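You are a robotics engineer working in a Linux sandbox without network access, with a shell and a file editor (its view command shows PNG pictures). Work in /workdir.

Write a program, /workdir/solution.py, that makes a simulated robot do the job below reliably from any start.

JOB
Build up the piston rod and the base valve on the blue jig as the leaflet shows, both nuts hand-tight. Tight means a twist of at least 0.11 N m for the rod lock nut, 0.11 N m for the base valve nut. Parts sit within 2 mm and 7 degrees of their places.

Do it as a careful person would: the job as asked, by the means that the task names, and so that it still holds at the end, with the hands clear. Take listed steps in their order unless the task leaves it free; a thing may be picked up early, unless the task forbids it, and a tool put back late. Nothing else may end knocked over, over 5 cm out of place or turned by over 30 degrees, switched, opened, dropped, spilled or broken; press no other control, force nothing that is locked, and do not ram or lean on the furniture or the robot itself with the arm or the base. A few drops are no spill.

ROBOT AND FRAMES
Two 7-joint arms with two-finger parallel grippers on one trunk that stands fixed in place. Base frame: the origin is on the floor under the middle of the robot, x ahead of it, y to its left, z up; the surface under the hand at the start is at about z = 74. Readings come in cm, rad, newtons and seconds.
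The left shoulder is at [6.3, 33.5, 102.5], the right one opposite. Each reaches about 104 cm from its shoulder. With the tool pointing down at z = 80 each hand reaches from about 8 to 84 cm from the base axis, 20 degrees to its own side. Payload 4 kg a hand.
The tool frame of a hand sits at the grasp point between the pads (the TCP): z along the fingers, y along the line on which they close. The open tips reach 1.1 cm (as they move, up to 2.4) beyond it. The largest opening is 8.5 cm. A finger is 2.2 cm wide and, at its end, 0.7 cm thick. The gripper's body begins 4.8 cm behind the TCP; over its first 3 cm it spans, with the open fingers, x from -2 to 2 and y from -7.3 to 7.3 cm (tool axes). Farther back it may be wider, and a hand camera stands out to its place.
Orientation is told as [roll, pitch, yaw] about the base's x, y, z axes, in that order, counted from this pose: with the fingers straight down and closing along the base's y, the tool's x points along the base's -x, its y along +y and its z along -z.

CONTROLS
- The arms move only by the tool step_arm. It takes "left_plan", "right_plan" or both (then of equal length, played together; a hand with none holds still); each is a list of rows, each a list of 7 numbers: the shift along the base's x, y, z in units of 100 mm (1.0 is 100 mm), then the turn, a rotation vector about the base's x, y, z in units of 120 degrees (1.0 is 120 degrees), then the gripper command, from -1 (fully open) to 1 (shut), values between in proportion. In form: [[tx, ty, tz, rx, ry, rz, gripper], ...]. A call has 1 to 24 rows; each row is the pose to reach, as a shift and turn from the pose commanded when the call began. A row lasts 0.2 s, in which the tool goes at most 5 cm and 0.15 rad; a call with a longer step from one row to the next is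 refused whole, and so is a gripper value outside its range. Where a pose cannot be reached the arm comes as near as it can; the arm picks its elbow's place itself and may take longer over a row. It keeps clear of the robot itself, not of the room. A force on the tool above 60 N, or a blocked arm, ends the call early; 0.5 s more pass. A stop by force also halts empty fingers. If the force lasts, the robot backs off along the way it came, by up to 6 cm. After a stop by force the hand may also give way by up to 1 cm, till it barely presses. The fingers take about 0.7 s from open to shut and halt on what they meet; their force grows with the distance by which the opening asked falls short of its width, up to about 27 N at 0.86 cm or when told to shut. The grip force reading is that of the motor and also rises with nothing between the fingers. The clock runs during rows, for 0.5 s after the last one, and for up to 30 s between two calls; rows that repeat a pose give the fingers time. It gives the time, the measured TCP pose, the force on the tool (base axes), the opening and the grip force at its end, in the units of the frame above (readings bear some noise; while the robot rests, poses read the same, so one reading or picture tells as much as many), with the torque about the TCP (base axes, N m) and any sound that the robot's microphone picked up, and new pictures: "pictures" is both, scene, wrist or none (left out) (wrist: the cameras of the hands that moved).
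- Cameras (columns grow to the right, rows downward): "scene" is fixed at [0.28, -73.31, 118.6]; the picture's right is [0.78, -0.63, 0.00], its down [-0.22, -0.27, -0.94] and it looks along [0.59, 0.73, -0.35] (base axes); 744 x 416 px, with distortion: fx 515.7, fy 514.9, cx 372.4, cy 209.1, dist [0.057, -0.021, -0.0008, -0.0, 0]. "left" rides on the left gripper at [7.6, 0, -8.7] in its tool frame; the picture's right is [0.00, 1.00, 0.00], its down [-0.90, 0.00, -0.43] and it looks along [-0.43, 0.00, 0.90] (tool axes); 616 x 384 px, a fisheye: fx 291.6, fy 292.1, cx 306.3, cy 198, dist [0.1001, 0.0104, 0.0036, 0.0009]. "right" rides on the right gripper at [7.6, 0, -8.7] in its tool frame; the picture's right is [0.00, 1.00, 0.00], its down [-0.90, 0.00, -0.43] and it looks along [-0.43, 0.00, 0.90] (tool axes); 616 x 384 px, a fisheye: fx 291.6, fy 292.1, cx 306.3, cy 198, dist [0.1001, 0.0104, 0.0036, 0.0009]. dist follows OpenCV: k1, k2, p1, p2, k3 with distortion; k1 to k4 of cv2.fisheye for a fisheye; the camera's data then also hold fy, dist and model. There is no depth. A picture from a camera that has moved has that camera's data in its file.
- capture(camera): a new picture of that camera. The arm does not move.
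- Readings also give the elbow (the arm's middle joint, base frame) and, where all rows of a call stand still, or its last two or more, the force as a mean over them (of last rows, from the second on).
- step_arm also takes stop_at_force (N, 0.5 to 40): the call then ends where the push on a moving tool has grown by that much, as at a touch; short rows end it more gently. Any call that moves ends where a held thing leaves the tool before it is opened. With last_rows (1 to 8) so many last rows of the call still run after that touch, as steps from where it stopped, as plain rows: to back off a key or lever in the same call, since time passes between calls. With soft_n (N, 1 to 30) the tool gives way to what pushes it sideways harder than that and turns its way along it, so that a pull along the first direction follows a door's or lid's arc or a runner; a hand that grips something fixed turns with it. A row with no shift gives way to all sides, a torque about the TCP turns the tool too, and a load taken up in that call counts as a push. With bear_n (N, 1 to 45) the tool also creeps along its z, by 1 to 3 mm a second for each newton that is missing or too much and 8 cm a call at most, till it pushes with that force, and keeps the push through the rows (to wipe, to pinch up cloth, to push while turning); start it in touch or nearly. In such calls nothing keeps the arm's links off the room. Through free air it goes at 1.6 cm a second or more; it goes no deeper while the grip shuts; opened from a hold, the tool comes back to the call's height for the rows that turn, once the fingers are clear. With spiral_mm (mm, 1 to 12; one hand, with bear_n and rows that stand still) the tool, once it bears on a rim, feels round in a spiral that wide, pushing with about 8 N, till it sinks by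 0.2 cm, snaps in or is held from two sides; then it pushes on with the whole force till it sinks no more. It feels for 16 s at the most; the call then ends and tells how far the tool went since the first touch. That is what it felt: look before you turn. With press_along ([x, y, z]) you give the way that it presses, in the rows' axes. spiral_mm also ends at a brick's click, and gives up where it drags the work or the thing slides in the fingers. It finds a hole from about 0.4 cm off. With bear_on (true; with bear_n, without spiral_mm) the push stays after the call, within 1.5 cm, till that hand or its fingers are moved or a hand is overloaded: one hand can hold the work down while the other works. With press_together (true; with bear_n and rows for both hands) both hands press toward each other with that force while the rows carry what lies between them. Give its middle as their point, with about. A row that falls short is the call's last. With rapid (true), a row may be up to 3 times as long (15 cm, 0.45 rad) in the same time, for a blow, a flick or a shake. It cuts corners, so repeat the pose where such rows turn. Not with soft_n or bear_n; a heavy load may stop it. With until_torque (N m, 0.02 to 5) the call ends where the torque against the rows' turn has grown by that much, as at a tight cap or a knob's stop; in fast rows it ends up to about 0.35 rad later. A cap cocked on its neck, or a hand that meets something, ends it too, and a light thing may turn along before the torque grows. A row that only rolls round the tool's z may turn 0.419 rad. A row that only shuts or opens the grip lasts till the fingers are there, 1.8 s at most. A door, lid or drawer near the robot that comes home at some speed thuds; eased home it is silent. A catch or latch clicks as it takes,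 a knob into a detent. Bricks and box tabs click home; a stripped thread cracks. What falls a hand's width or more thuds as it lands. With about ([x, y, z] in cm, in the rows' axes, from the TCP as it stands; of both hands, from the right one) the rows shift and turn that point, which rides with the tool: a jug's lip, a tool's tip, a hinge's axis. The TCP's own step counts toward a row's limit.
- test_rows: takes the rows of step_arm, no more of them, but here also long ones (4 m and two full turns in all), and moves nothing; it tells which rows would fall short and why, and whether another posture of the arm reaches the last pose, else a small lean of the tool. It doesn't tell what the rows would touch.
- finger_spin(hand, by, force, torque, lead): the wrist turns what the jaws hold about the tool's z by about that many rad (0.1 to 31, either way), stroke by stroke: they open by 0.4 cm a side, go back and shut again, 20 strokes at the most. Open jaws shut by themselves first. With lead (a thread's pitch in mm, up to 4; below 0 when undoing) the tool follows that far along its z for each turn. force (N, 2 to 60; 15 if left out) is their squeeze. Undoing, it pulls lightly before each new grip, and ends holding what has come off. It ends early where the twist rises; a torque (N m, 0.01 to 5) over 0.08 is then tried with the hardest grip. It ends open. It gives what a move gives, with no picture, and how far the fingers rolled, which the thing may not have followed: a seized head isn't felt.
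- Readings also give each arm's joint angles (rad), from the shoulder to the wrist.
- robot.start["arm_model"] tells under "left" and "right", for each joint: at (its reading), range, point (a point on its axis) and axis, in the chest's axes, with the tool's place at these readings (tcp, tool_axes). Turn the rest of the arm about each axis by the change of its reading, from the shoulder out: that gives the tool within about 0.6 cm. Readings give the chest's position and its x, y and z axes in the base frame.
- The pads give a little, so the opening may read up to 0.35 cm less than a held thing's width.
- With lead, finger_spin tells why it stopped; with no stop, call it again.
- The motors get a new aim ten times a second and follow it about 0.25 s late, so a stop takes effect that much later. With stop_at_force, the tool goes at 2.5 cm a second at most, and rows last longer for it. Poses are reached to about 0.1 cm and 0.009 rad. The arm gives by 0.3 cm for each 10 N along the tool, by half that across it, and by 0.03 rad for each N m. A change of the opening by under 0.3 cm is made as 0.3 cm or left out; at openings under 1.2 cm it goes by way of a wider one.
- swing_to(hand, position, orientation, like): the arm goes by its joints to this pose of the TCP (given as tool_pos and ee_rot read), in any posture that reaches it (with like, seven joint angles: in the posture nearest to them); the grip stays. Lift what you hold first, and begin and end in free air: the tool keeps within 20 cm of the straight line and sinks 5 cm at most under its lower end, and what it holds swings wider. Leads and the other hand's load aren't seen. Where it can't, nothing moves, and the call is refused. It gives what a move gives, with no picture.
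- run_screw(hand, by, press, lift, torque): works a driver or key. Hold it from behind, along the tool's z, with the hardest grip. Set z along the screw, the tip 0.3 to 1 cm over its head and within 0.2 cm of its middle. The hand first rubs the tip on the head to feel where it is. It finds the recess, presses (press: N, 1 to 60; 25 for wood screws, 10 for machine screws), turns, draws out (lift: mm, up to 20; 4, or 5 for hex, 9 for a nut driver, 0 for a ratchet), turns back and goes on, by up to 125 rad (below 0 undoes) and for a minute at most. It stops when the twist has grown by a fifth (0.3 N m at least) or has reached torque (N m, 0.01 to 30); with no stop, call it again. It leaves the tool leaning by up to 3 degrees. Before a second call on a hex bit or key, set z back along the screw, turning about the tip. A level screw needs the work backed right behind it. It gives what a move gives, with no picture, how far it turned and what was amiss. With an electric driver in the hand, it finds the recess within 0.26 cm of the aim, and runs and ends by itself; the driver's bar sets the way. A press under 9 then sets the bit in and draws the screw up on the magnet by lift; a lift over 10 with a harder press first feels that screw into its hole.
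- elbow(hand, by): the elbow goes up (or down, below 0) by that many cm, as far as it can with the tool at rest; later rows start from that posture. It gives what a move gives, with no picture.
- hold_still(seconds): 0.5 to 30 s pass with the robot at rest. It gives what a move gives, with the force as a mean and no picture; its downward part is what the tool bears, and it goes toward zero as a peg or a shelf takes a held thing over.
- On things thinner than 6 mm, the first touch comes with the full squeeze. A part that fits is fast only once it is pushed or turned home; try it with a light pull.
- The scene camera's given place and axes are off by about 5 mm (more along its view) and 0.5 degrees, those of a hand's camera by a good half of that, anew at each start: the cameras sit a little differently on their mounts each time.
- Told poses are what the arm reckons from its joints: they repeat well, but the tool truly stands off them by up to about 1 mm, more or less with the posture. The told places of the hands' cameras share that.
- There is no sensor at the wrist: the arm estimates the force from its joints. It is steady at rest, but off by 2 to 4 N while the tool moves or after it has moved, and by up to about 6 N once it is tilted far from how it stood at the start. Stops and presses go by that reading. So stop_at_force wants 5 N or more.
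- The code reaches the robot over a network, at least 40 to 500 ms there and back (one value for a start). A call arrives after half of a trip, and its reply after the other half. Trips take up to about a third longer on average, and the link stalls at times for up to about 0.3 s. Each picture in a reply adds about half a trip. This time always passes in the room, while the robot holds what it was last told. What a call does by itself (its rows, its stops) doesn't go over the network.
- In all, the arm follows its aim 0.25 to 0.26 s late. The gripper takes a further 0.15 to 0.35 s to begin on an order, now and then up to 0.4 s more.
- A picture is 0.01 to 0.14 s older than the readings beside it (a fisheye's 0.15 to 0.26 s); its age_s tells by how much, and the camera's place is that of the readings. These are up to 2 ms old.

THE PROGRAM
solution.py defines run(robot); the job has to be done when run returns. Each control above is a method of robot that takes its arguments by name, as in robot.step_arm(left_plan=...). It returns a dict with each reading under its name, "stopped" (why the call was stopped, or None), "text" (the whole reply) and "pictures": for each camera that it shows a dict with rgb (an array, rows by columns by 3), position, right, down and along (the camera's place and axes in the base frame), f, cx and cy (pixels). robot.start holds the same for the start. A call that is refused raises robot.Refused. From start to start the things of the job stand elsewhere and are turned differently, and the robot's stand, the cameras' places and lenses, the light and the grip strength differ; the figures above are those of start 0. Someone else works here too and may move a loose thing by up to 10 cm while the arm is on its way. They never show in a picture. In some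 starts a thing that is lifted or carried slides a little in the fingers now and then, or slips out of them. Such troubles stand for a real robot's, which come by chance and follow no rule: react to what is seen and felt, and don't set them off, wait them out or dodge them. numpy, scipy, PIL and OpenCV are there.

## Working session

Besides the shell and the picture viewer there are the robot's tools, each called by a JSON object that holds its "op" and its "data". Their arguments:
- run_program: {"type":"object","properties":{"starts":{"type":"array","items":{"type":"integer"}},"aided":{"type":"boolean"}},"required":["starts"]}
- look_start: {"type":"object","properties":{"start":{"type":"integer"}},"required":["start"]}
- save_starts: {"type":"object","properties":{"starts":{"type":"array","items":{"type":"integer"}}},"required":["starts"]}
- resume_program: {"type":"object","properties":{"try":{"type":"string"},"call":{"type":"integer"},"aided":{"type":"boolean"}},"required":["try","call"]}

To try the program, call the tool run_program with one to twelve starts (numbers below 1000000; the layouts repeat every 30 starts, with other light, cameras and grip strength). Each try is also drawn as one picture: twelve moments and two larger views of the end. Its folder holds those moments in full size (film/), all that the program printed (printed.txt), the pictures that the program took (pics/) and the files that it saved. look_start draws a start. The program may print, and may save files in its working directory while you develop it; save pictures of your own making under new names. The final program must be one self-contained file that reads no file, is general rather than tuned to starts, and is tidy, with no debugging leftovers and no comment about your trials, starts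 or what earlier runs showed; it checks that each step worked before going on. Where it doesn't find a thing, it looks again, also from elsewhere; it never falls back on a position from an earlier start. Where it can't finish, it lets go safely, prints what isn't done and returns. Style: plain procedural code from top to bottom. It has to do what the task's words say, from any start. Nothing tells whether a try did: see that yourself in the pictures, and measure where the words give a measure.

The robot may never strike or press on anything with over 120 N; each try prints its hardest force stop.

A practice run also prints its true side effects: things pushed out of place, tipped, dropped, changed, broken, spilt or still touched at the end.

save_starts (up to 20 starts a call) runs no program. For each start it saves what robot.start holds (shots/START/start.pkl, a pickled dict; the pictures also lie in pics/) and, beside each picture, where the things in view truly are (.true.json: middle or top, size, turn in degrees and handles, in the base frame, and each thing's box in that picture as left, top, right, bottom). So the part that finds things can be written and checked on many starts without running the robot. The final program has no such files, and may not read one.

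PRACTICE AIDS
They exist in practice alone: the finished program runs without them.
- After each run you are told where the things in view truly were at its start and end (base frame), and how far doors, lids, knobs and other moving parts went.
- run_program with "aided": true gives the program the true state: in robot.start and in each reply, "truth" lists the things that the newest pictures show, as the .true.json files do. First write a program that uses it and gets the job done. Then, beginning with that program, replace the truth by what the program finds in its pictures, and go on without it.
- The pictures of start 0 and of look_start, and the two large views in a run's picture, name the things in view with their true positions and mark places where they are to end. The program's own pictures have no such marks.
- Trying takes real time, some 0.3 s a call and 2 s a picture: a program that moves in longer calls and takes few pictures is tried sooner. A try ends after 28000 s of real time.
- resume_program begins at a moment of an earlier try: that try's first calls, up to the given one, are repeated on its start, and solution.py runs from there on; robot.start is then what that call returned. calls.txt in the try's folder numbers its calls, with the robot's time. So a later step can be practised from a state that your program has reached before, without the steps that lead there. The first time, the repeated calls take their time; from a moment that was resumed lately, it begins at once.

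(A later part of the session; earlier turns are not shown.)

```bash
cd /workdir/dev; wc -l p*.py tail.py x9.py; cat p1_core.py
```

```text
  301 p1_core.py
  350 p2_see.py
  288 p3_plan.py
  429 p4_job.py
   67 tail.py
   31 x9.py
 1466 total
"""Builds up the piston rod and the base valve on the blue jig.

Lengths are in cm, angles in degrees. A pose is (x, y, z, azimuth, tilt): the fingers lean
by the tilt from straight down toward the azimuth, with the hand camera on the upper side.
"""
from collections import namedtuple
from itertools import product
from types import SimpleNamespace

import cv2
import numpy as np
from scipy import ndimage, optimize
from scipy.spatial.transform import Rotation

TABLE = 74.0
HOVER = TABLE + 5.5
TRAVEL = 106.0
CELL = 0.15
WIDE = 8.5
SIDE = {"left": 1, "right": -1}
CAMERA_PLACE = np.array([7.6, 0.0, -8.7])
CAMERA_AXES = np.array([[0, 1, 0], [-0.9026, 0, -0.4305], [-0.4305, 0, 0.9026]])
TOOL_AT_ZERO = np.diag([-1.0, 1.0, -1.0])
GREY = (0.35, 0.1, 0.0)

JIG_SIZE, BOARD_SIZE = (20.0, 9.0), (17.0, 11.0)
JIG_TOP, SCREW_TOP, CLAMP_TOP, SHOULDER = TABLE + 1.2, TABLE + 1.42, TABLE + 4.2, TABLE + 15.6
BOARD_TOP, PEG_SEAT, PEG_TOP = TABLE + 0.8, TABLE + 1.9, TABLE + 3.1
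PITCH, NUT_FLATS = 0.125, 1.7
NUDGES = [(0, 0)] + [(0.09, angle) for angle in (0, 180, 90, 270)] + [(0.16, angle) for angle in (45, 225, 135, 315, 0, 180, 90, 270)]

# What the parts go onto: how far along the jig it stands, its top, and the radii of the edges on that top.
POSTS = {"rod": (4.5, TABLE + 20.5, (0.2, 0.5)),
         "nest": (-5.5, TABLE + 4.15, (1.4, 1.75)),
         "bolt": (-5.5, TABLE + 7.65, (0.2, 0.45))}

# The pads take a part where it has this width, this far (lift) above its foot. From afar it is a spot:
# radius, tones of its rim, blueness of its core. From close by its top has the tones of face at the radius ring.
Part = namedtuple("Part", "size height width lift spot ring face")
PARTS = {
    "foam buffer": Part(3.4, 2.6, 3.4, 0.2, (2.08, 0.50, -0.38, 0.02, -0.40), 1.0, (0.51, -0.41, 0.20)),
    "striker cap": Part(4.4, 1.0, 4.4, 0.15, (2.55, 1.28, 0.10, -0.76, 0.05), 1.4, (1.36, 0.10, -0.84)),
    "rod seal": Part(3.6, 0.9, 3.6, 0.2, (1.88, 0.34, 0.12, -0.70, 0.05), 1.5, (0.35, 0.12, -0.93)),
    "guide bush": Part(4.2, 2.0, 2.8, 0.8, (2.22, 0.34, 0.13, 0.07, -0.02), 1.1, (0.34, 0.13, 0.0)),
    "rebound bumper": Part(2.5, 1.0, 2.5, 0.15, (1.66, 0.87, -0.32, -0.21, -0.13), 0.95, (1.02, -0.54, -0.25)),
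    "top-out spring": Part(2.2, 2.6, 2.2, 0.3, (1.47, -0.02, 0.59, -0.65, 0.59), 0.92, (-0.01, 0.68, -0.45)),
    "spring collar": Part(2.8, 0.8, 2.8, 0.15, (1.61, 0.37, 0.07, 0.44, 0.04), 1.0, (0.36, 0.07, 0.43)),
    "stop plate": Part(2.3, 0.5, 2.3, -0.4, (1.25, 0.36, 0.12, -0.05, 0.10), 0.8, (0.35, 0.12, -0.18)),
    "small disc": Part(1.9, 0.2, 1.9, -0.4, (1.05, 0.49, -0.28, -0.20, -0.05), 0.7, (0.56, -0.55, -0.45)),
    "large disc": Part(2.7, 0.2, 2.7, -0.4, (1.5, 0.0, 0.56, -0.25, 0.25), 0.9, (-0.07, 0.64, -0.43)),
    "banded piston": Part(3.2, 1.5, 3.2, 0.15, (1.88, 0.81, -0.26, -0.59, -0.30), 1.35, (0.88, -0.38, -0.61)),
    "spacer sleeve": Part(1.8, 1.0, 1.8, 0.15, (0.98, 0.24, 0.09, -0.88, 0.08), 0.65, (0.33, 0.12, -0.92)),
    "rod lock nut": Part(1.9, 1.2, 1.7, 0.2, (1.01, 0.29, 0.04, -0.21, 0.27), 0.52, (0.15, 0.46, -0.37)),
    "valve bolt": Part(1.9, 4.1, 0.8, 1.0, (1.05, 0.35, -0.15, -0.18, -0.14), 0.68, (0.40, -0.20, -0.25)),
    "valve body": Part(3.6, 1.1, 3.6, 0.15, (1.89, 0.37, 0.08, -0.21, 0.09), 1.5, (0.36, 0.08, -0.20)),
    "cone spring": Part(2.05, 1.2, 1.9, 0.17, (1.36, 0.56, 0.55, -0.48, 0.31), 0.8, (0.80, 0.80, -0.56)),
    "base valve nut": Part(1.9, 0.85, 1.7, 0.15, (0.98, 0.32, 0.08, -0.07, 0.08), 0.62, (0.34, 0.09, -0.08)),
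}

# Parts that have a right way up: how high their widest section is, and their widths just above it and at the top.
ONE_WAY = {"foam buffer": (1.1, 3.1, 2.6), "striker cap": (0.5, 3.9, 3.9), "rod seal": (0.9, 3.6, 3.6),
           "guide bush": (0.6, 2.8, 2.8), "rod lock nut": (0.8, 1.45, 1.45), "valve bolt": (0.7, 0.8, 0.8),
           "cone spring": (0.1, 2.2, 1.6)}

# Rings that show on a part's top alone: their radius, a plain radius beside them, and which tone differs by how much.
MARKS = {"striker cap": (1.9, 1.6, 2, -0.18), "rod seal": (1.1, 1.45, 2, 0.4), "rod lock nut": (0.45, 0.75, 1, 0.6)}

# The leaflet's steps: the part, what it goes onto, and how high over the bench its foot comes to lie.
STEPS = [("foam buffer", "rod", 4.2), ("striker cap", "rod", 6.8), ("rod seal", "rod", 7.8),
         ("guide bush", "rod", 8.7), ("rebound bumper", "rod", 10.7), ("top-out spring", "rod", 11.7),
         ("spring collar", "rod", 14.25), ("stop plate", "rod", 15.65), ("small disc", "rod", 16.2),
         ("large disc", "rod", 16.4), ("banded piston", "rod", 16.65), ("large disc", "rod", 18.2),
         ("small disc", "rod", 18.45), ("spacer sleeve", "rod", 18.7), ("rod lock nut", "rod", 19.7),
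         ("valve bolt", "nest", 3.55), ("valve body", "bolt", 4.35), ("large disc", "bolt", 5.5),
         ("cone spring", "bolt", 5.7), ("base valve nut", "bolt", 6.9)]

now = SimpleNamespace()


# ---------------------------------------------------------------- moving

def heading(angle):
    return np.array([np.cos(np.radians(angle)), np.sin(np.radians(angle))])


def wrap(angle, period=360):
    return (angle + period / 2) % period - period / 2


def tool_axes(azimuth, tilt):
    turn = Rotation.from_euler("ZY", [azimuth, -tilt], degrees=True)
    return turn.as_matrix() @ np.diag([1.0, -1.0, -1.0])


def measured_axes(hand):
    return Rotation.from_euler("xyz", now.reply[hand + "_ee_rot"]).as_matrix() @ TOOL_AT_ZERO


def pose_of(hand):
    axes = measured_axes(hand)
    azimuth = np.degrees(np.arctan2(axes[0, 1], -axes[1, 1]))
    tilt = np.degrees(np.arctan2(axes[2, 0], -axes[2, 2]))
    return np.array([*now.reply[hand + "_tool_pos"], azimuth, tilt])


def opening(hand):
    return now.reply[hand + "_gripper_width"]


def shifted(pose, dx=0.0, dy=0.0, dz=0.0):
    return np.array(pose, float) + [dx, dy, dz, 0, 0]


def at_height(pose, z):
    return shifted(pose, dz=z - pose[2])


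def pose_with(point, place, azimuth, tilt):
    """The pose that puts this point of the tool's frame at this place."""
    return np.array([*(place - tool_axes(azimuth, tilt) @ point), azimuth, tilt])


def line_through(poses, step, turn):
    """Poses at most a step and a turn apart, along straight lines from the first pose through the others."""
    path, pose = [], poses[0]
    for target in poses[1:]:
        way = np.array(target, float) - pose
        way[3] = wrap(way[3])
        count = int(max(1, np.ceil(np.linalg.norm(way[:3]) / step), np.ceil(np.hypot(*way[3:]) / turn)))
        path += [pose + way * (k + 1) / count for k in range(count)]
        pose = path[-1]
    return path


def note(hand, reply, wanted=None):
    """Keeps a reply, and the pose from which the hand's next rows count: its readings scatter round that pose."""
    now.reply = reply
    place, axes = np.array(reply[hand + "_tool_pos"]), measured_axes(hand)
    if wanted is not None and np.abs(wanted[:3] - place).max() < 0.12:
        turn = Rotation.from_matrix(tool_axes(*wanted[3:]) @ axes.T).as_rotvec()
        place, axes = place + 0.7 * (wanted[:3] - place), Rotation.from_rotvec(0.7 * turn).as_matrix() @ axes
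    now.aim[hand] = place, axes


def rows_for(hand, poses):
    place, axes = now.aim[hand]
    rows = []
    for pose in poses:
        turn = Rotation.from_matrix(tool_axes(*pose[3:]) @ axes.T).as_rotvec() / np.radians(120)
        rows.append([float(v) for v in (*(pose[:3] - place) / 10, *turn, now.grip[hand])])
    return rows


def set_width(hand, width):
    now.grip[hand] = float(np.clip(1 - width / 4.27, -1, 1))


def jaws(hand, width):
    set_width(hand, width)
    now.reply = now.robot.step_arm(**{hand + "_plan": [[0, 0, 0, 0, 0, 0, now.grip[hand]]] * 3})


def move(hand, *targets, step=4.5, width=None, hold=0):
    """Goes through the poses in straight lines; tells whether the last one was reached."""
    if width is not None:
        set_width(hand, width)
    path = line_through([pose_of(hand), *targets], step, 7.5)
    path += path[-1:] * hold
    while path:
        part, path = path[:24], path[24:]
        try:
            note(hand, now.robot.step_arm(**{hand + "_plan": rows_for(hand, part)}), part[-1])
        except now.robot.Refused:
            return False
        miss = pose_of(hand) - part[-1]
        if now.reply["stopped"] or np.abs(miss[:3]).max() > 0.5 or np.abs(wrap(miss[3:])).max() > 2.5:
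            return False
    return True


def lower(hand, pose, step, force):
    """Goes straight down to the pose; tells whether it got there without a touch."""
    over = at_height(pose, pose_of(hand)[2])
    path = line_through([pose_of(hand), over], 3, 5)[:-1] + line_through([over, pose], step, 5)
    for first in range(0, len(path), 24):
        part = path[first:first + 24]
        reply = now.robot.step_arm(**{hand + "_plan": rows_for(hand, part)}, stop_at_force=force)
        note(hand, reply, at_height(pose, reply[hand + "_tool_pos"][2]) if reply["stopped"] else part[-1])
        if reply["stopped"]:
            return False
    return True


def arm_posture(hand, pose):
    """Joint angles with the elbow straight up, the wrist's distance from the shoulder, and the elbow."""
    side, axes, upper, fore = SIDE[hand], tool_axes(*pose[3:]), 42.1, 31.4
    shoulder = np.array([6.0, 33.0 * side, 102.5])
    wrist = np.array(pose[:3]) - 31.0 * axes[:, 2] - shoulder
    span, plane = np.linalg.norm(wrist), np.arctan2(wrist[1], wrist[0])
    bend = np.arccos(np.clip((span ** 2 - upper ** 2 - fore ** 2) / (2 * upper * fore), -1, 1))
    lean = np.arccos(wrist[2] / span) - np.arctan2(fore * np.sin(bend), upper + fore * np.cos(bend))
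    rest = Rotation.from_euler("ZY", [plane, lean + bend]).as_matrix().T @ axes @ np.diag([-1.0, -1.0, 1.0])
    roll, pitch, spin = np.arctan2(rest[1, 2], rest[0, 2]), np.arccos(np.clip(rest[2, 2], -1, 1)), np.arctan2(rest[2, 1], -rest[2, 0])
    if abs(roll) > np.pi / 2:
        roll, pitch, spin = wrap(roll + np.pi, 2 * np.pi), -pitch, wrap(spin + np.pi, 2 * np.pi)
    elbow = shoulder + upper * np.array([np.sin(lean) * np.cos(plane), np.sin(lean) * np.sin(plane), np.cos(lean)])
    return np.array([-side * plane, lean, 0, bend, side * roll, pitch, side * spin]), span, elbow


def swing(hand, pose):
    """Goes by the joints to a pose in free air, ending with the elbow up."""
    orientation = Rotation.from_matrix(tool_axes(*pose[3:]) @ TOOL_AT_ZERO).as_euler("xyz")
    try:
        note(hand, now.robot.swing_to(hand=hand, position=[float(v) for v in pose[:3]], orientation=orientation.tolist(),
                                      like=arm_posture(hand, pose)[0].tolist()), pose)
    except now.robot.Refused:
        return False
    return np.abs(pose_of(hand)[:3] - pose[:3]).max() < 1


def roll(hand, angle):
    """Turns the hand about its fingers' axis, counterclockwise as seen from above."""
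    axis, count = -measured_axes(hand)[:, 2], int(abs(angle) / 20) + 1
    rows = [[0, 0, 0, *(float(v) for v in axis * angle / 120 * (k + 1) / count), now.grip[hand]] for k in range(count)]
    note(hand, now.robot.step_arm(**{hand + "_plan": rows}))


def entry_over(hand, pose):
    """A pose at travel height over this one, drawn toward the shoulder as far as the reach needs."""
    entry = at_height(pose, max(TRAVEL, pose[2]))
    inward = np.array([6, 33 * SIDE[hand]]) + 31 * tool_axes(*pose[3:])[:2, 2] - pose[:2]
    for _ in range(25):
        if arm_posture(hand, entry)[1] < 71:
            break
        entry = shifted(entry, *inward / np.linalg.norm(inward))
    return entry


def rise(hand):
    pose = pose_of(hand)
    if pose[2] < TRAVEL - 1:
        move(hand, at_height(pose, min(pose[2] + 4, TRAVEL)), entry_over(hand, pose))


def rest_pose(hand):
    return np.array([30, 52 * SIDE[hand], 110, 0, 10.0])


def park(hand):
    if np.linalg.norm(pose_of(hand)[:3] - rest_pose(hand)[:3]) > 3:
        rise(hand)
        if not swing(hand, rest_pose(hand)):
            move(hand, rest_pose(hand))


def travel(hand, pose):
    """Clears the other hand away and goes to a pose at travel height."""
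    park("left" if hand == "right" else "right")
    rise(hand)
    if swing(hand, pose) or swing(hand, pose):
        return True
    park(hand)
    return swing(hand, pose) or move(hand, pose)


# ---------------------------------------------------------------- cameras

def mounted(view, mount):
    """The view with its camera placed by the tool's pose and a correction of the mount."""
    axes = CAMERA_AXES @ Rotation.from_rotvec(mount[3:]).as_matrix().T @ view["tool"].T
    return dict(view, axes=axes, place=view["tcp"] + view["tool"] @ (CAMERA_PLACE + mount[:3]))


def tones(rgb):
    """Redness, blueness and lightness of each pixel as logarithms, counted from the green bench's."""
    logs = np.log(cv2.GaussianBlur(rgb.astype(np.float32), (0, 0), 0.6) + 12)
    tone = np.dstack([logs[..., 0] - logs[..., 1], logs[..., 2] - logs[..., 1], logs[..., 1]])
    bench = (tone[..., 0] < -0.2) & (np.abs(tone[..., 1]) < 0.3) & (tone[..., 2] > 4)
    return tone - (np.median(tone[bench], axis=0) if bench.sum() > 500 else np.float32([-0.4, -0.1, 4.9]))


def look(hand):
    now.reply = now.robot.step_arm(**{hand + "_plan": [[0, 0, 0, 0, 0, 0, now.grip[hand]]]}, pictures="wrist")
    view = dict(now.reply["pictures"][hand], hand=hand, tool=measured_axes(hand), opening=opening(hand),
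                tcp=np.array(now.reply[hand + "_tool_pos"]))
    view["tone"] = tones(view["rgb"])
    return mounted(view, now.mount[hand])


def project(view, points):
    local = (np.asarray(points, float) - view["place"]) @ view["axes"].T
    off = np.hypot(local[..., 0], local[..., 1]) + 1e-9
    angle = np.arctan2(off, local[..., 2])
    scale = angle * np.polyval([*view["dist"][3::-1], 1], angle ** 2) / off
    return local[..., :2] * scale[..., None] * [view["f"], view["fy"]] + [view["cx"], view["cy"]]


def camera_over(x, y, z, azimuth, tilt):
    """The pose that puts the hand's camera at this place."""
    return pose_with(CAMERA_PLACE, np.array([x, y, z]), azimuth, tilt)
```

```bash
cd /workdir/dev; cat p2_see.py
```

```text
# ---------------------------------------------------------------- finding things

def sample(view, points, columns=()):
    """The tones at these points, and where neither the fingers nor these columns (place, radius, top) hide them."""
    pixels = project(view, points).astype(np.float32)
    column, row = pixels[..., 0], pixels[..., 1]
    aside = np.abs(column - view["cx"])
    clear = (row > 3) & (aside < 300) & ((row < 215) | ((row < 330) & (aside < 11 * view["opening"] - 10)))
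    x, y, z = np.moveaxis(points - view["place"], -1, 0)
    for xy, radius, top in columns:
        dx, dy = xy - view["place"][:2]
        share = np.clip((dx * x + dy * y) / (x ** 2 + y ** 2 + 1e-9), (top - view["place"][2]) / z, 1)
        clear &= np.hypot(dx - share * x, dy - share * y) > radius
    return cv2.remap(view["tone"], column, row, cv2.INTER_LINEAR), clear


def level_grid(centre, half, step, z):
    xs, ys = (c + np.arange(-round(h / step), round(h / step) + 1) * step for c, h in zip(centre, half))
    return np.stack(np.meshgrid(xs, ys, [z], indexing="ij"), -1)[:, :, 0]


def fused(views, grid, columns):
    """Tones on the grid as the median of the three steepest views, and where any view shows it."""
    layers, slants = [], []
    for view in views:
        tone, clear = sample(view, grid, columns)
        ray = grid - view["place"]
        layers.append(tone)
        slants.append(np.where(clear, np.hypot(ray[..., 0], ray[..., 1]) / -ray[..., 2], 9))
    order = np.argsort(slants, axis=0)[:3]
    layers = np.take_along_axis(np.array(layers), order[..., None], 0)
    slants = np.take_along_axis(np.array(slants), order, 0)
    return np.median(np.where(slants[..., None] < 1.1, layers, layers[0]), axis=0), slants[0] < 1.1


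def large_patches(mask):
    labels, _ = ndimage.label(mask)
    return (labels > 0) & (np.bincount(labels.ravel())[labels] * CELL ** 2 > 25)


def bare_bench(tone, seen):
    colour = np.hypot(tone[..., 0], tone[..., 1])
    green = ((colour < 0.1) & seen).astype(np.float32)
    light = cv2.GaussianBlur(tone[..., 2] * green, (0, 0), 14) / (cv2.GaussianBlur(green, (0, 0), 14) + 1e-3)
    odd = np.hypot(colour, 0.3 * (tone[..., 2] - light))
    return large_patches((cv2.GaussianBlur(odd, (0, 0), 1) < 0.15) & seen)


def bare_board(tone, seen):
    return large_patches((np.hypot(tone[..., 0] - 0.35, tone[..., 1] - 0.09) < 0.15) & (tone[..., 2] > 0.15) & seen)


def on_plate(plate, along, across):
    middle, angle = plate
    return middle + along * heading(angle) + across * heading(angle + 90)


def beyond(points, plate, size):
    """How far the points lie outside the edge of a plate, given as its middle and heading."""
    offset = points[..., :2] - plate[0]
    return np.maximum(np.abs(offset @ heading(plate[1])) - size[0] / 2, np.abs(offset @ heading(plate[1] + 90)) - size[1] / 2)


def find_plate(mask, grid, size):
    """Middle and heading of the rectangle of this size that the mask fills best, or None."""
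    around, coarse = level_grid((0, 0), (12.6, 12.6), 2 * CELL, 0), mask[::2, ::2].astype(np.float32)
    best, plate = 0.55, None
    for angle in range(0, 180, 2):
        edge = beyond(around, ((0, 0), angle), size)
        inner, outer = (edge < 0) & (edge > -1.5), (edge > 0) & (edge < 1.5)
        fill = cv2.filter2D(coarse, -1, inner / inner.sum() - outer / outer.sum())
        if fill.max() > best:
            best, plate = fill.max(), (grid[::2, ::2, :2].reshape(-1, 2)[fill.argmax()], angle)
    return plate


def find_jig(tone, grid):
    """The blue plate, heading from the nest toward the rod's clamp, or None."""
    blue = (tone[..., 1] > 0.5) & (tone[..., 0] < 0.2)
    jig = find_plate(blue, grid, JIG_SIZE)
    if jig is None:
        return None
    ends = [beyond(grid, (on_plate(jig, along, 0), jig[1]), (4.5, 4.5)) < 0 for along in (4.5, -4.5)]
    return jig[0], jig[1] + (0 if tone[..., 2][ends[0]].mean() > tone[..., 2][ends[1]].mean() else 180)


def find_leaflet(bench, grid):
    """The x of the leaflet's foot and the y of its two ends, or None."""
    rows, columns = np.flatnonzero(bench.sum(axis=1) > 60), np.flatnonzero(bench.sum(axis=0) > 60)
    inner = np.s_[rows[0] + 15:rows[-1] - 15, columns[0] + 15:columns[-1] - 15]
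    labels, count = ndimage.label(ndimage.binary_opening(~bench[inner], np.ones((3, 3)), iterations=18))
    best = None
    for label in np.unique(labels[-20:]):
        points = grid[inner][labels == label]
        if label and (best is None or len(points) > len(best)):
            best = points
    if best is None:
        return None
    foot = best[best[:, 0] < best[:, 0].min() + 2.5]
    return best[:, 0].min(), foot[:, 1].min(), foot[:, 1].max()


def pegs():
    return [on_plate(now.board, along, across) for along in (-5.6, 0, 5.6) for across in (-2.8, 2.8)]


def post_place(post):
    return on_plate(now.jig, POSTS[post][0], 0)


def post_columns():
    """The rod's clamp and the two posts with all that goes onto them, as columns (place, radius, top)."""
    rod, bolt = post_place("rod"), post_place("bolt")
    return [(rod, 3.0, CLAMP_TOP), (rod, 2.0, POSTS["rod"][1]), (bolt, 1.9, POSTS["bolt"][1])]


def ground(points):
    """The height of the jig's plate, the disc board or the bench under these points."""
    on_jig, on_board = beyond(points, now.jig, JIG_SIZE) < -0.25, beyond(points, now.board, BOARD_SIZE) < -0.25
    return np.where(on_jig, JIG_TOP, np.where(on_board, BOARD_TOP, TABLE))


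def small_things(tone, seen, bench, grid):
    """Spots that have the size of a part: each one's place, and its looks (radius, rim tones, core blueness)."""
    ground = bench | (beyond(grid, now.jig, JIG_SIZE) < 0.3) | (beyond(grid, now.board, BOARD_SIZE) < 0.3)
    depth = cv2.GaussianBlur(ndimage.distance_transform_edt(~ground) * CELL, (0, 0), 1)
    peaks = (depth == ndimage.maximum_filter(depth, 19)) & (depth > 0.5) & (depth < 2.7)
    spots = []
    for i, j in np.argwhere(peaks):
        near = np.s_[max(i - 25, 0):i + 26, max(j - 25, 0):j + 26]
        places, radius = grid[near][..., :2], depth[i, j] + 0.1
        away = np.linalg.norm(places - grid[i, j, :2], axis=-1)
        if not seen[near][away < radius + 0.3].all() or ground[near][np.abs(away - radius - 0.7) < 0.15].mean() < 0.6:
            continue
        body = ~ground[near] & (away < radius + 0.4)
        xy, radius = places[body].mean(axis=0), np.sqrt(body.sum() / np.pi) * CELL
        away = np.linalg.norm(places - xy, axis=-1)
        rim = np.median(tone[near][(away > 0.45 * radius) & (away < 0.8 * radius)], axis=0)
        if all(np.linalg.norm(xy - other) > 1.4 for other, _ in spots):
            spots.append((xy, np.r_[radius, rim, tone[near][away < 0.4, 1].mean()]))
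    return spots


def new_patches(tone, seen, bench, grid):
    """Place and tones of each patch of a part's size on the bench that was not there at first."""
    top = cv2.fillConvexPoly(np.zeros(bench.shape, np.uint8), cv2.convexHull(np.argwhere(bench)[:, ::-1].astype(np.int32)), 1)
    new = (np.linalg.norm((tone - now.first_map) * [1, 1, 0.4], axis=-1) > 0.14) & seen & ~bench & ~bare_board(tone, seen)
    new &= (top > 0) & (ndimage.distance_transform_edt(~bench) * CELL < 6)
    labels, _ = ndimage.label(ndimage.binary_opening(new, np.ones((3, 3))))
    areas = np.bincount(labels.ravel()) * CELL ** 2
    patches = [labels == label for label in np.flatnonzero((areas > 0.35) & (areas < 25))]
    return [(grid[patch][:, :2].mean(axis=0), np.median(tone[patch], axis=0)) for patch in patches]


def peg_tones(views, peg):
    """The tones of what sits on this peg, from that one of the steepest views which has the least glare."""
    ring = np.array([[[*peg + 0.7 * heading(angle), PEG_SEAT + 0.2] for angle in range(0, 360, 10)]])
    samples = [sample(view, ring, post_columns()) for view in sorted(views, key=lambda view: np.linalg.norm(view["place"][:2] - peg))]
    rims = [np.median(tone[0], axis=0) for tone, clear in samples if clear.all()]
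    return min(rims[:3], key=lambda tone: tone[2], default=np.zeros(3))


def rings(view, centres, radii):
    """Tones on level circles round each centre, as centre x radius x direction x tone."""
    angles = np.arange(0, 360, 7.5)
    offsets = np.r_[heading(angles), [0 * angles]].T * np.asarray(radii)[:, None, None]
    pixels = project(view, np.reshape(centres, (-1, 1, 3)) + offsets.reshape(-1, 3)).astype(np.float32)
    tone = cv2.remap(view["tone"], pixels[..., 0], pixels[..., 1], cv2.INTER_LINEAR)
    return tone.reshape(-1, len(radii), len(angles), 3)


def round_centre(view, guess, inner, outer, reach):
    """The point near the guess, at its height, round which edges between these radii run most evenly."""
    centre, radii = np.array(guess, float), np.arange(inner - 0.06, outer + 0.12, 0.06)
    for half, step in ((reach, 0.12), (0.12, 0.04), (0.04, 0.01)):
        centres = level_grid(centre[:2], (half, half), step, centre[2]).reshape(-1, 3)
        tone = rings(view, centres, radii) * [1, 1, 0.6]
        edges = tone[:, 2:] - tone[:, :-2]
        edges /= np.sqrt(1 + (edges ** 2).sum(axis=-1, keepdims=True) / 0.3 ** 2)
        centre = centres[(edges.mean(axis=2) ** 2).sum(axis=(1, 2)).argmax()]
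    return centre


def screw_pixel(view, guess):
    """Where the picture shows the jig's screw that is near this point, or None."""
    centre = np.array(guess)
    for _ in range(5):
        grid = level_grid(centre[:2], (0.92, 0.92), 0.04, centre[2])
        tone, clear = sample(view, grid)
        away, blue = np.linalg.norm(grid - centre, axis=-1), tone[..., 1] - tone[..., 0]
        plate, head = np.percentile(blue[away < 0.8], 75), np.percentile(blue[away < 0.6], 10)
        weight = np.clip(2 * (plate - blue) / (plate - head + 1e-3) - 0.5, 0, 1) * (away < 0.68)
        if not clear.all() or plate - head < 0.35 or not weight.any():
            return None
        centre = np.tensordot(weight, grid) / weight.sum()
    alone = np.percentile(blue[np.abs(away - 0.7) < 0.05], 5) > 0.6 * plate + 0.4 * head
    return project(view, centre) if alone and 0.35 < weight.sum() * 0.04 ** 2 < 1.0 else None


def screws_of(jig):
    return np.array([[*on_plate(jig, along, across), SCREW_TOP] for along in (-8.8, 8.8) for across in (-3.3, 3.3)])


def fit_mount(views):
    """The camera's mount and the jig's place that best explain where the views show its screws, or None."""
    def misses(values):
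        screws = screws_of((values[6:8], values[8]))
        pixels = [project(mounted(view, values[:6]), screws[k]) - pixel for view, k, pixel in sightings]
        return np.r_[np.ravel(pixels), values[:3], values[3:6] * 50]

    values = np.r_[np.zeros(6), now.jig[0], now.jig[1]]
    for _ in range(3):
        sightings = [(view, k, screw_pixel(mounted(view, values[:6]), screw))
                     for view in views for k, screw in enumerate(screws_of((values[6:8], values[8])))]
        sightings = [sighting for sighting in sightings if sighting[2] is not None]
        if len(sightings) < 4:
            return None
        fit = optimize.least_squares(misses, values, x_scale="jac", loss="soft_l1", f_scale=0.5)
        values = fit.x
    good = len(sightings) >= 10 and np.median(np.abs(fit.fun)) < 0.5
    return (values[:6], (values[6:8], values[8])) if good else None


def corner_heading(view, centre, radius):
    """Where a corner of the hexagon round this centre points."""
    tone = rings(view, centre, [radius - 0.06, radius, radius + 0.06, radius + 0.4])[0] * [1, 1, 0.4]
    inside = np.linalg.norm(tone[:3] - np.median(tone[3], axis=0), axis=-1).mean(axis=0)
    return np.degrees(np.angle(inside @ np.exp(6j * np.radians(np.arange(0, 360, 7.5))))) / 6


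def part_centre(view, name, xy, foot, reach):
    part = PARTS[name]
    radii = POSTS["bolt"][2] if name == "valve bolt" else (0.35, part.size / 2 + 0.15)
    return round_centre(view, [*xy, foot + part.height], *radii, reach)[:2]


def face_share(view, name, xy, foot, glare=0.0):
    """How much of the way round this place the picture shows the top of this part, whitened by up to so much glare."""
    part = PARTS[name]
    tone = rings(view, [*xy, foot + (0.7 if name == "valve bolt" else part.height)], [part.ring])[0, 0]
    red, blue, light = np.subtract(part.face, GREY)
    logs = np.log(np.exp([light + red, light + blue, light]) + np.linspace(0, glare, 15)[:, None])
    faces = np.c_[logs[:, :2] - logs[:, 2:], logs[:, 2]] + GREY
    return (np.linalg.norm((tone[:, None] - faces) * [1, 1, 0.4], axis=-1).min(axis=1) < 0.25).mean()


# ---------------------------------------------------------------- telling how a part lies

def sections(name):
    part = PARTS[name]
    return ONE_WAY.get(name, (part.height, part.size, part.size))


def circle(width, height, toward, lean):
    """Points round a part's axis, which leans from upright toward a heading."""
    side, ahead, (cos, sin) = np.r_[heading(toward + 90), 0], np.r_[heading(toward), 0], heading(lean)
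    up = np.array([0, 0, 1])
    return heading(np.arange(0, 360, 15)).T * width / 2 @ [cos * ahead - sin * up, side] + height * (sin * ahead + cos * up)


def leaning(toward, lean):
    """The same lie, told with a lean between 0 and 180."""
    return wrap(toward + 180 * (wrap(lean) < 0)), abs(wrap(lean))


def rims(name, toward, lean):
    """Four circles that outline a part, counted from the middle of its widest section."""
    part, (base, neck, top) = PARTS[name], sections(name)
    outline = (part.size, 0), (part.size, base), (neck, base), (top, part.height)
    return np.array([circle(width, height - base / 2, toward, lean) for width, height in outline])


def resting(outline, xy):
    """Where the middle of the widest section is when a part with this outline rests at this place."""
    return np.array([*xy, (ground(outline + [*xy, 0]) - outline[..., 2]).max()])


def standing_out(view, grid, name, columns):
    """How clearly each point of the grid may belong to this part, not to the ground; where edges run; what is in sight."""
    (tone, clear), blue = sample(view, grid, columns), PARTS[name].spot[1] < 0.1
    odd = tone @ np.float32([-0.3, 0.7, 0] if blue else [1, -0.3, 0]) - 0.2 * np.minimum(tone[..., 2], 0)
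    edge = beyond(grid, now.jig, JIG_SIZE) if blue else beyond(grid, now.board, BOARD_SIZE)
    plate = (edge < -0.3) & (odd > 0.2) & clear
    if plate.sum() > 300:
        unlike = np.linalg.norm((tone - np.median(tone[plate], axis=0)) * [1, 1, 0.4], axis=-1)
        odd = np.where(edge < 0.6, np.minimum(odd, unlike), odd)
    odd = cv2.morphologyEx((np.clip(odd / 0.12 - 0.7, 0, 1) * clear).astype(np.float32), cv2.MORPH_OPEN, np.ones((3, 3)))
    solid = ndimage.binary_fill_holes(ndimage.binary_closing(odd > 0.5, iterations=2))
    slope = np.linalg.norm(np.array(np.gradient(tone * [1, 1, 0.6], axis=(0, 1))), axis=(0, 3))
    return np.maximum(odd, ndimage.binary_erosion(solid)).astype(np.float32), np.tanh(slope / 0.08), clear.astype(np.uint8)


def silhouette(view, grid, points):
    """The cells of the grid that the view shows covered by a part with these rims."""
    ray = points - view["place"]
    flat = view["place"] + ray * (grid[0, 0, 2] - view["place"][2]) / ray[..., 2:]
    cells = ((flat - grid[0, 0])[..., 1::-1] / (grid[1, 0, 0] - grid[0, 0, 0]) * 16).astype(np.int32)
    shape = np.zeros(grid.shape[:2], np.uint8)
    for pair in (cells[:2], cells[2:]):
        cv2.fillConvexPoly(shape, cv2.convexHull(pair.reshape(-1, 2)), 1, shift=4)
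    return shape


def outline_match(shape, mask, edges, clear):
    """How well a view shows something inside the shape, nothing just outside, and an edge between; how much of it is in sight."""
    band = cv2.getStructuringElement(cv2.MORPH_ELLIPSE, (7, 7))
    areas = shape, shape - cv2.erode(shape, band), cv2.dilate(shape, band) - shape
    inside, inner, outer = (cv2.mean(mask, area & clear)[0] for area in areas)
    edge = cv2.mean(edges, (shape - cv2.erode(shape, band[2:5, 2:5])) & clear)[0]
    return (0.3 * inside + 0.7 * inner - outer + edge) / 2, cv2.mean(clear, areas[2])[0]


def shows_mark(views, name, xy):
    """Whether a part that lies flat shows the ring of its top."""
    (ring, plain, channel, contrast), foot = MARKS[name], float(ground(xy))
    centres = [[*part_centre(view, name, xy, foot, 0.36), foot + PARTS[name].height] for view in views]
    tone = np.mean([rings(view, centre, (ring, plain))[0, ..., channel] for view, centre in zip(views, centres)], axis=(0, 2))
    return (tone[0] - tone[1]) / contrast > 0.45


def fit_outline(views, name, guess, columns):
    """Where the part lies near this place, toward what heading and by how much it leans; None if it is not there."""
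    def shapes(values):
        outline = rims(name, *values[2:] * 40)
        outline += resting(outline, values[:2])
        return [silhouette(view, grid, outline) for view in views]

    def mismatch(values):
        matches, shown = np.transpose([outline_match(shape, *mask) for shape, mask in zip(shapes(values), masks)])
        return -matches @ shown / max(shown.sum(), 0.5 * len(views))

    def improved(values, step, tries):
        simplex = values + np.vstack([np.zeros(4), step * np.eye(4)])
        return optimize.minimize(mismatch, values, method="Nelder-Mead", options=dict(initial_simplex=simplex, maxfev=tries))

    grid = level_grid(guess, (6, 6), 0.07, float(ground(guess)) + 0.5)
    masks = [standing_out(view, grid, name, columns) for view in views]
    away = np.linalg.norm(grid[..., :2] - guess, axis=-1)
    filled = cv2.GaussianBlur(np.mean(masks, axis=0)[0], (0, 0), PARTS[name].size / 0.25) * np.exp(-(away / 5) ** 2)
    xy = grid.reshape(-1, 3)[filled.argmax(), :2]
    lies = [(0, 0), (0, 180)] + [(toward, lean) for lean in (45, 100) for toward in range(0, 360, 45 if lean > 90 else 90)]
    fits = sorted((improved(np.r_[xy, np.divide(lie, 40)], 0.4, 70) for lie in lies), key=lambda fit: fit.fun)
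    best = min((improved(fit.x, 0.2, 160) for fit in fits[:4]), key=lambda fit: fit.fun)
    if best.fun > -0.43:
        return None
    inside = [sample(view, grid)[0][shape & mask[2] > 0] for view, shape, mask in zip(views, shapes(best.x), masks)]
    if np.linalg.norm((np.median(np.vstack(inside), axis=0) - PARTS[name].spot[1:4]) * [1, 1, 0.5]) > 0.36:
        return None
    return best.x[:2], *leaning(*best.x[2:] * 40)
```

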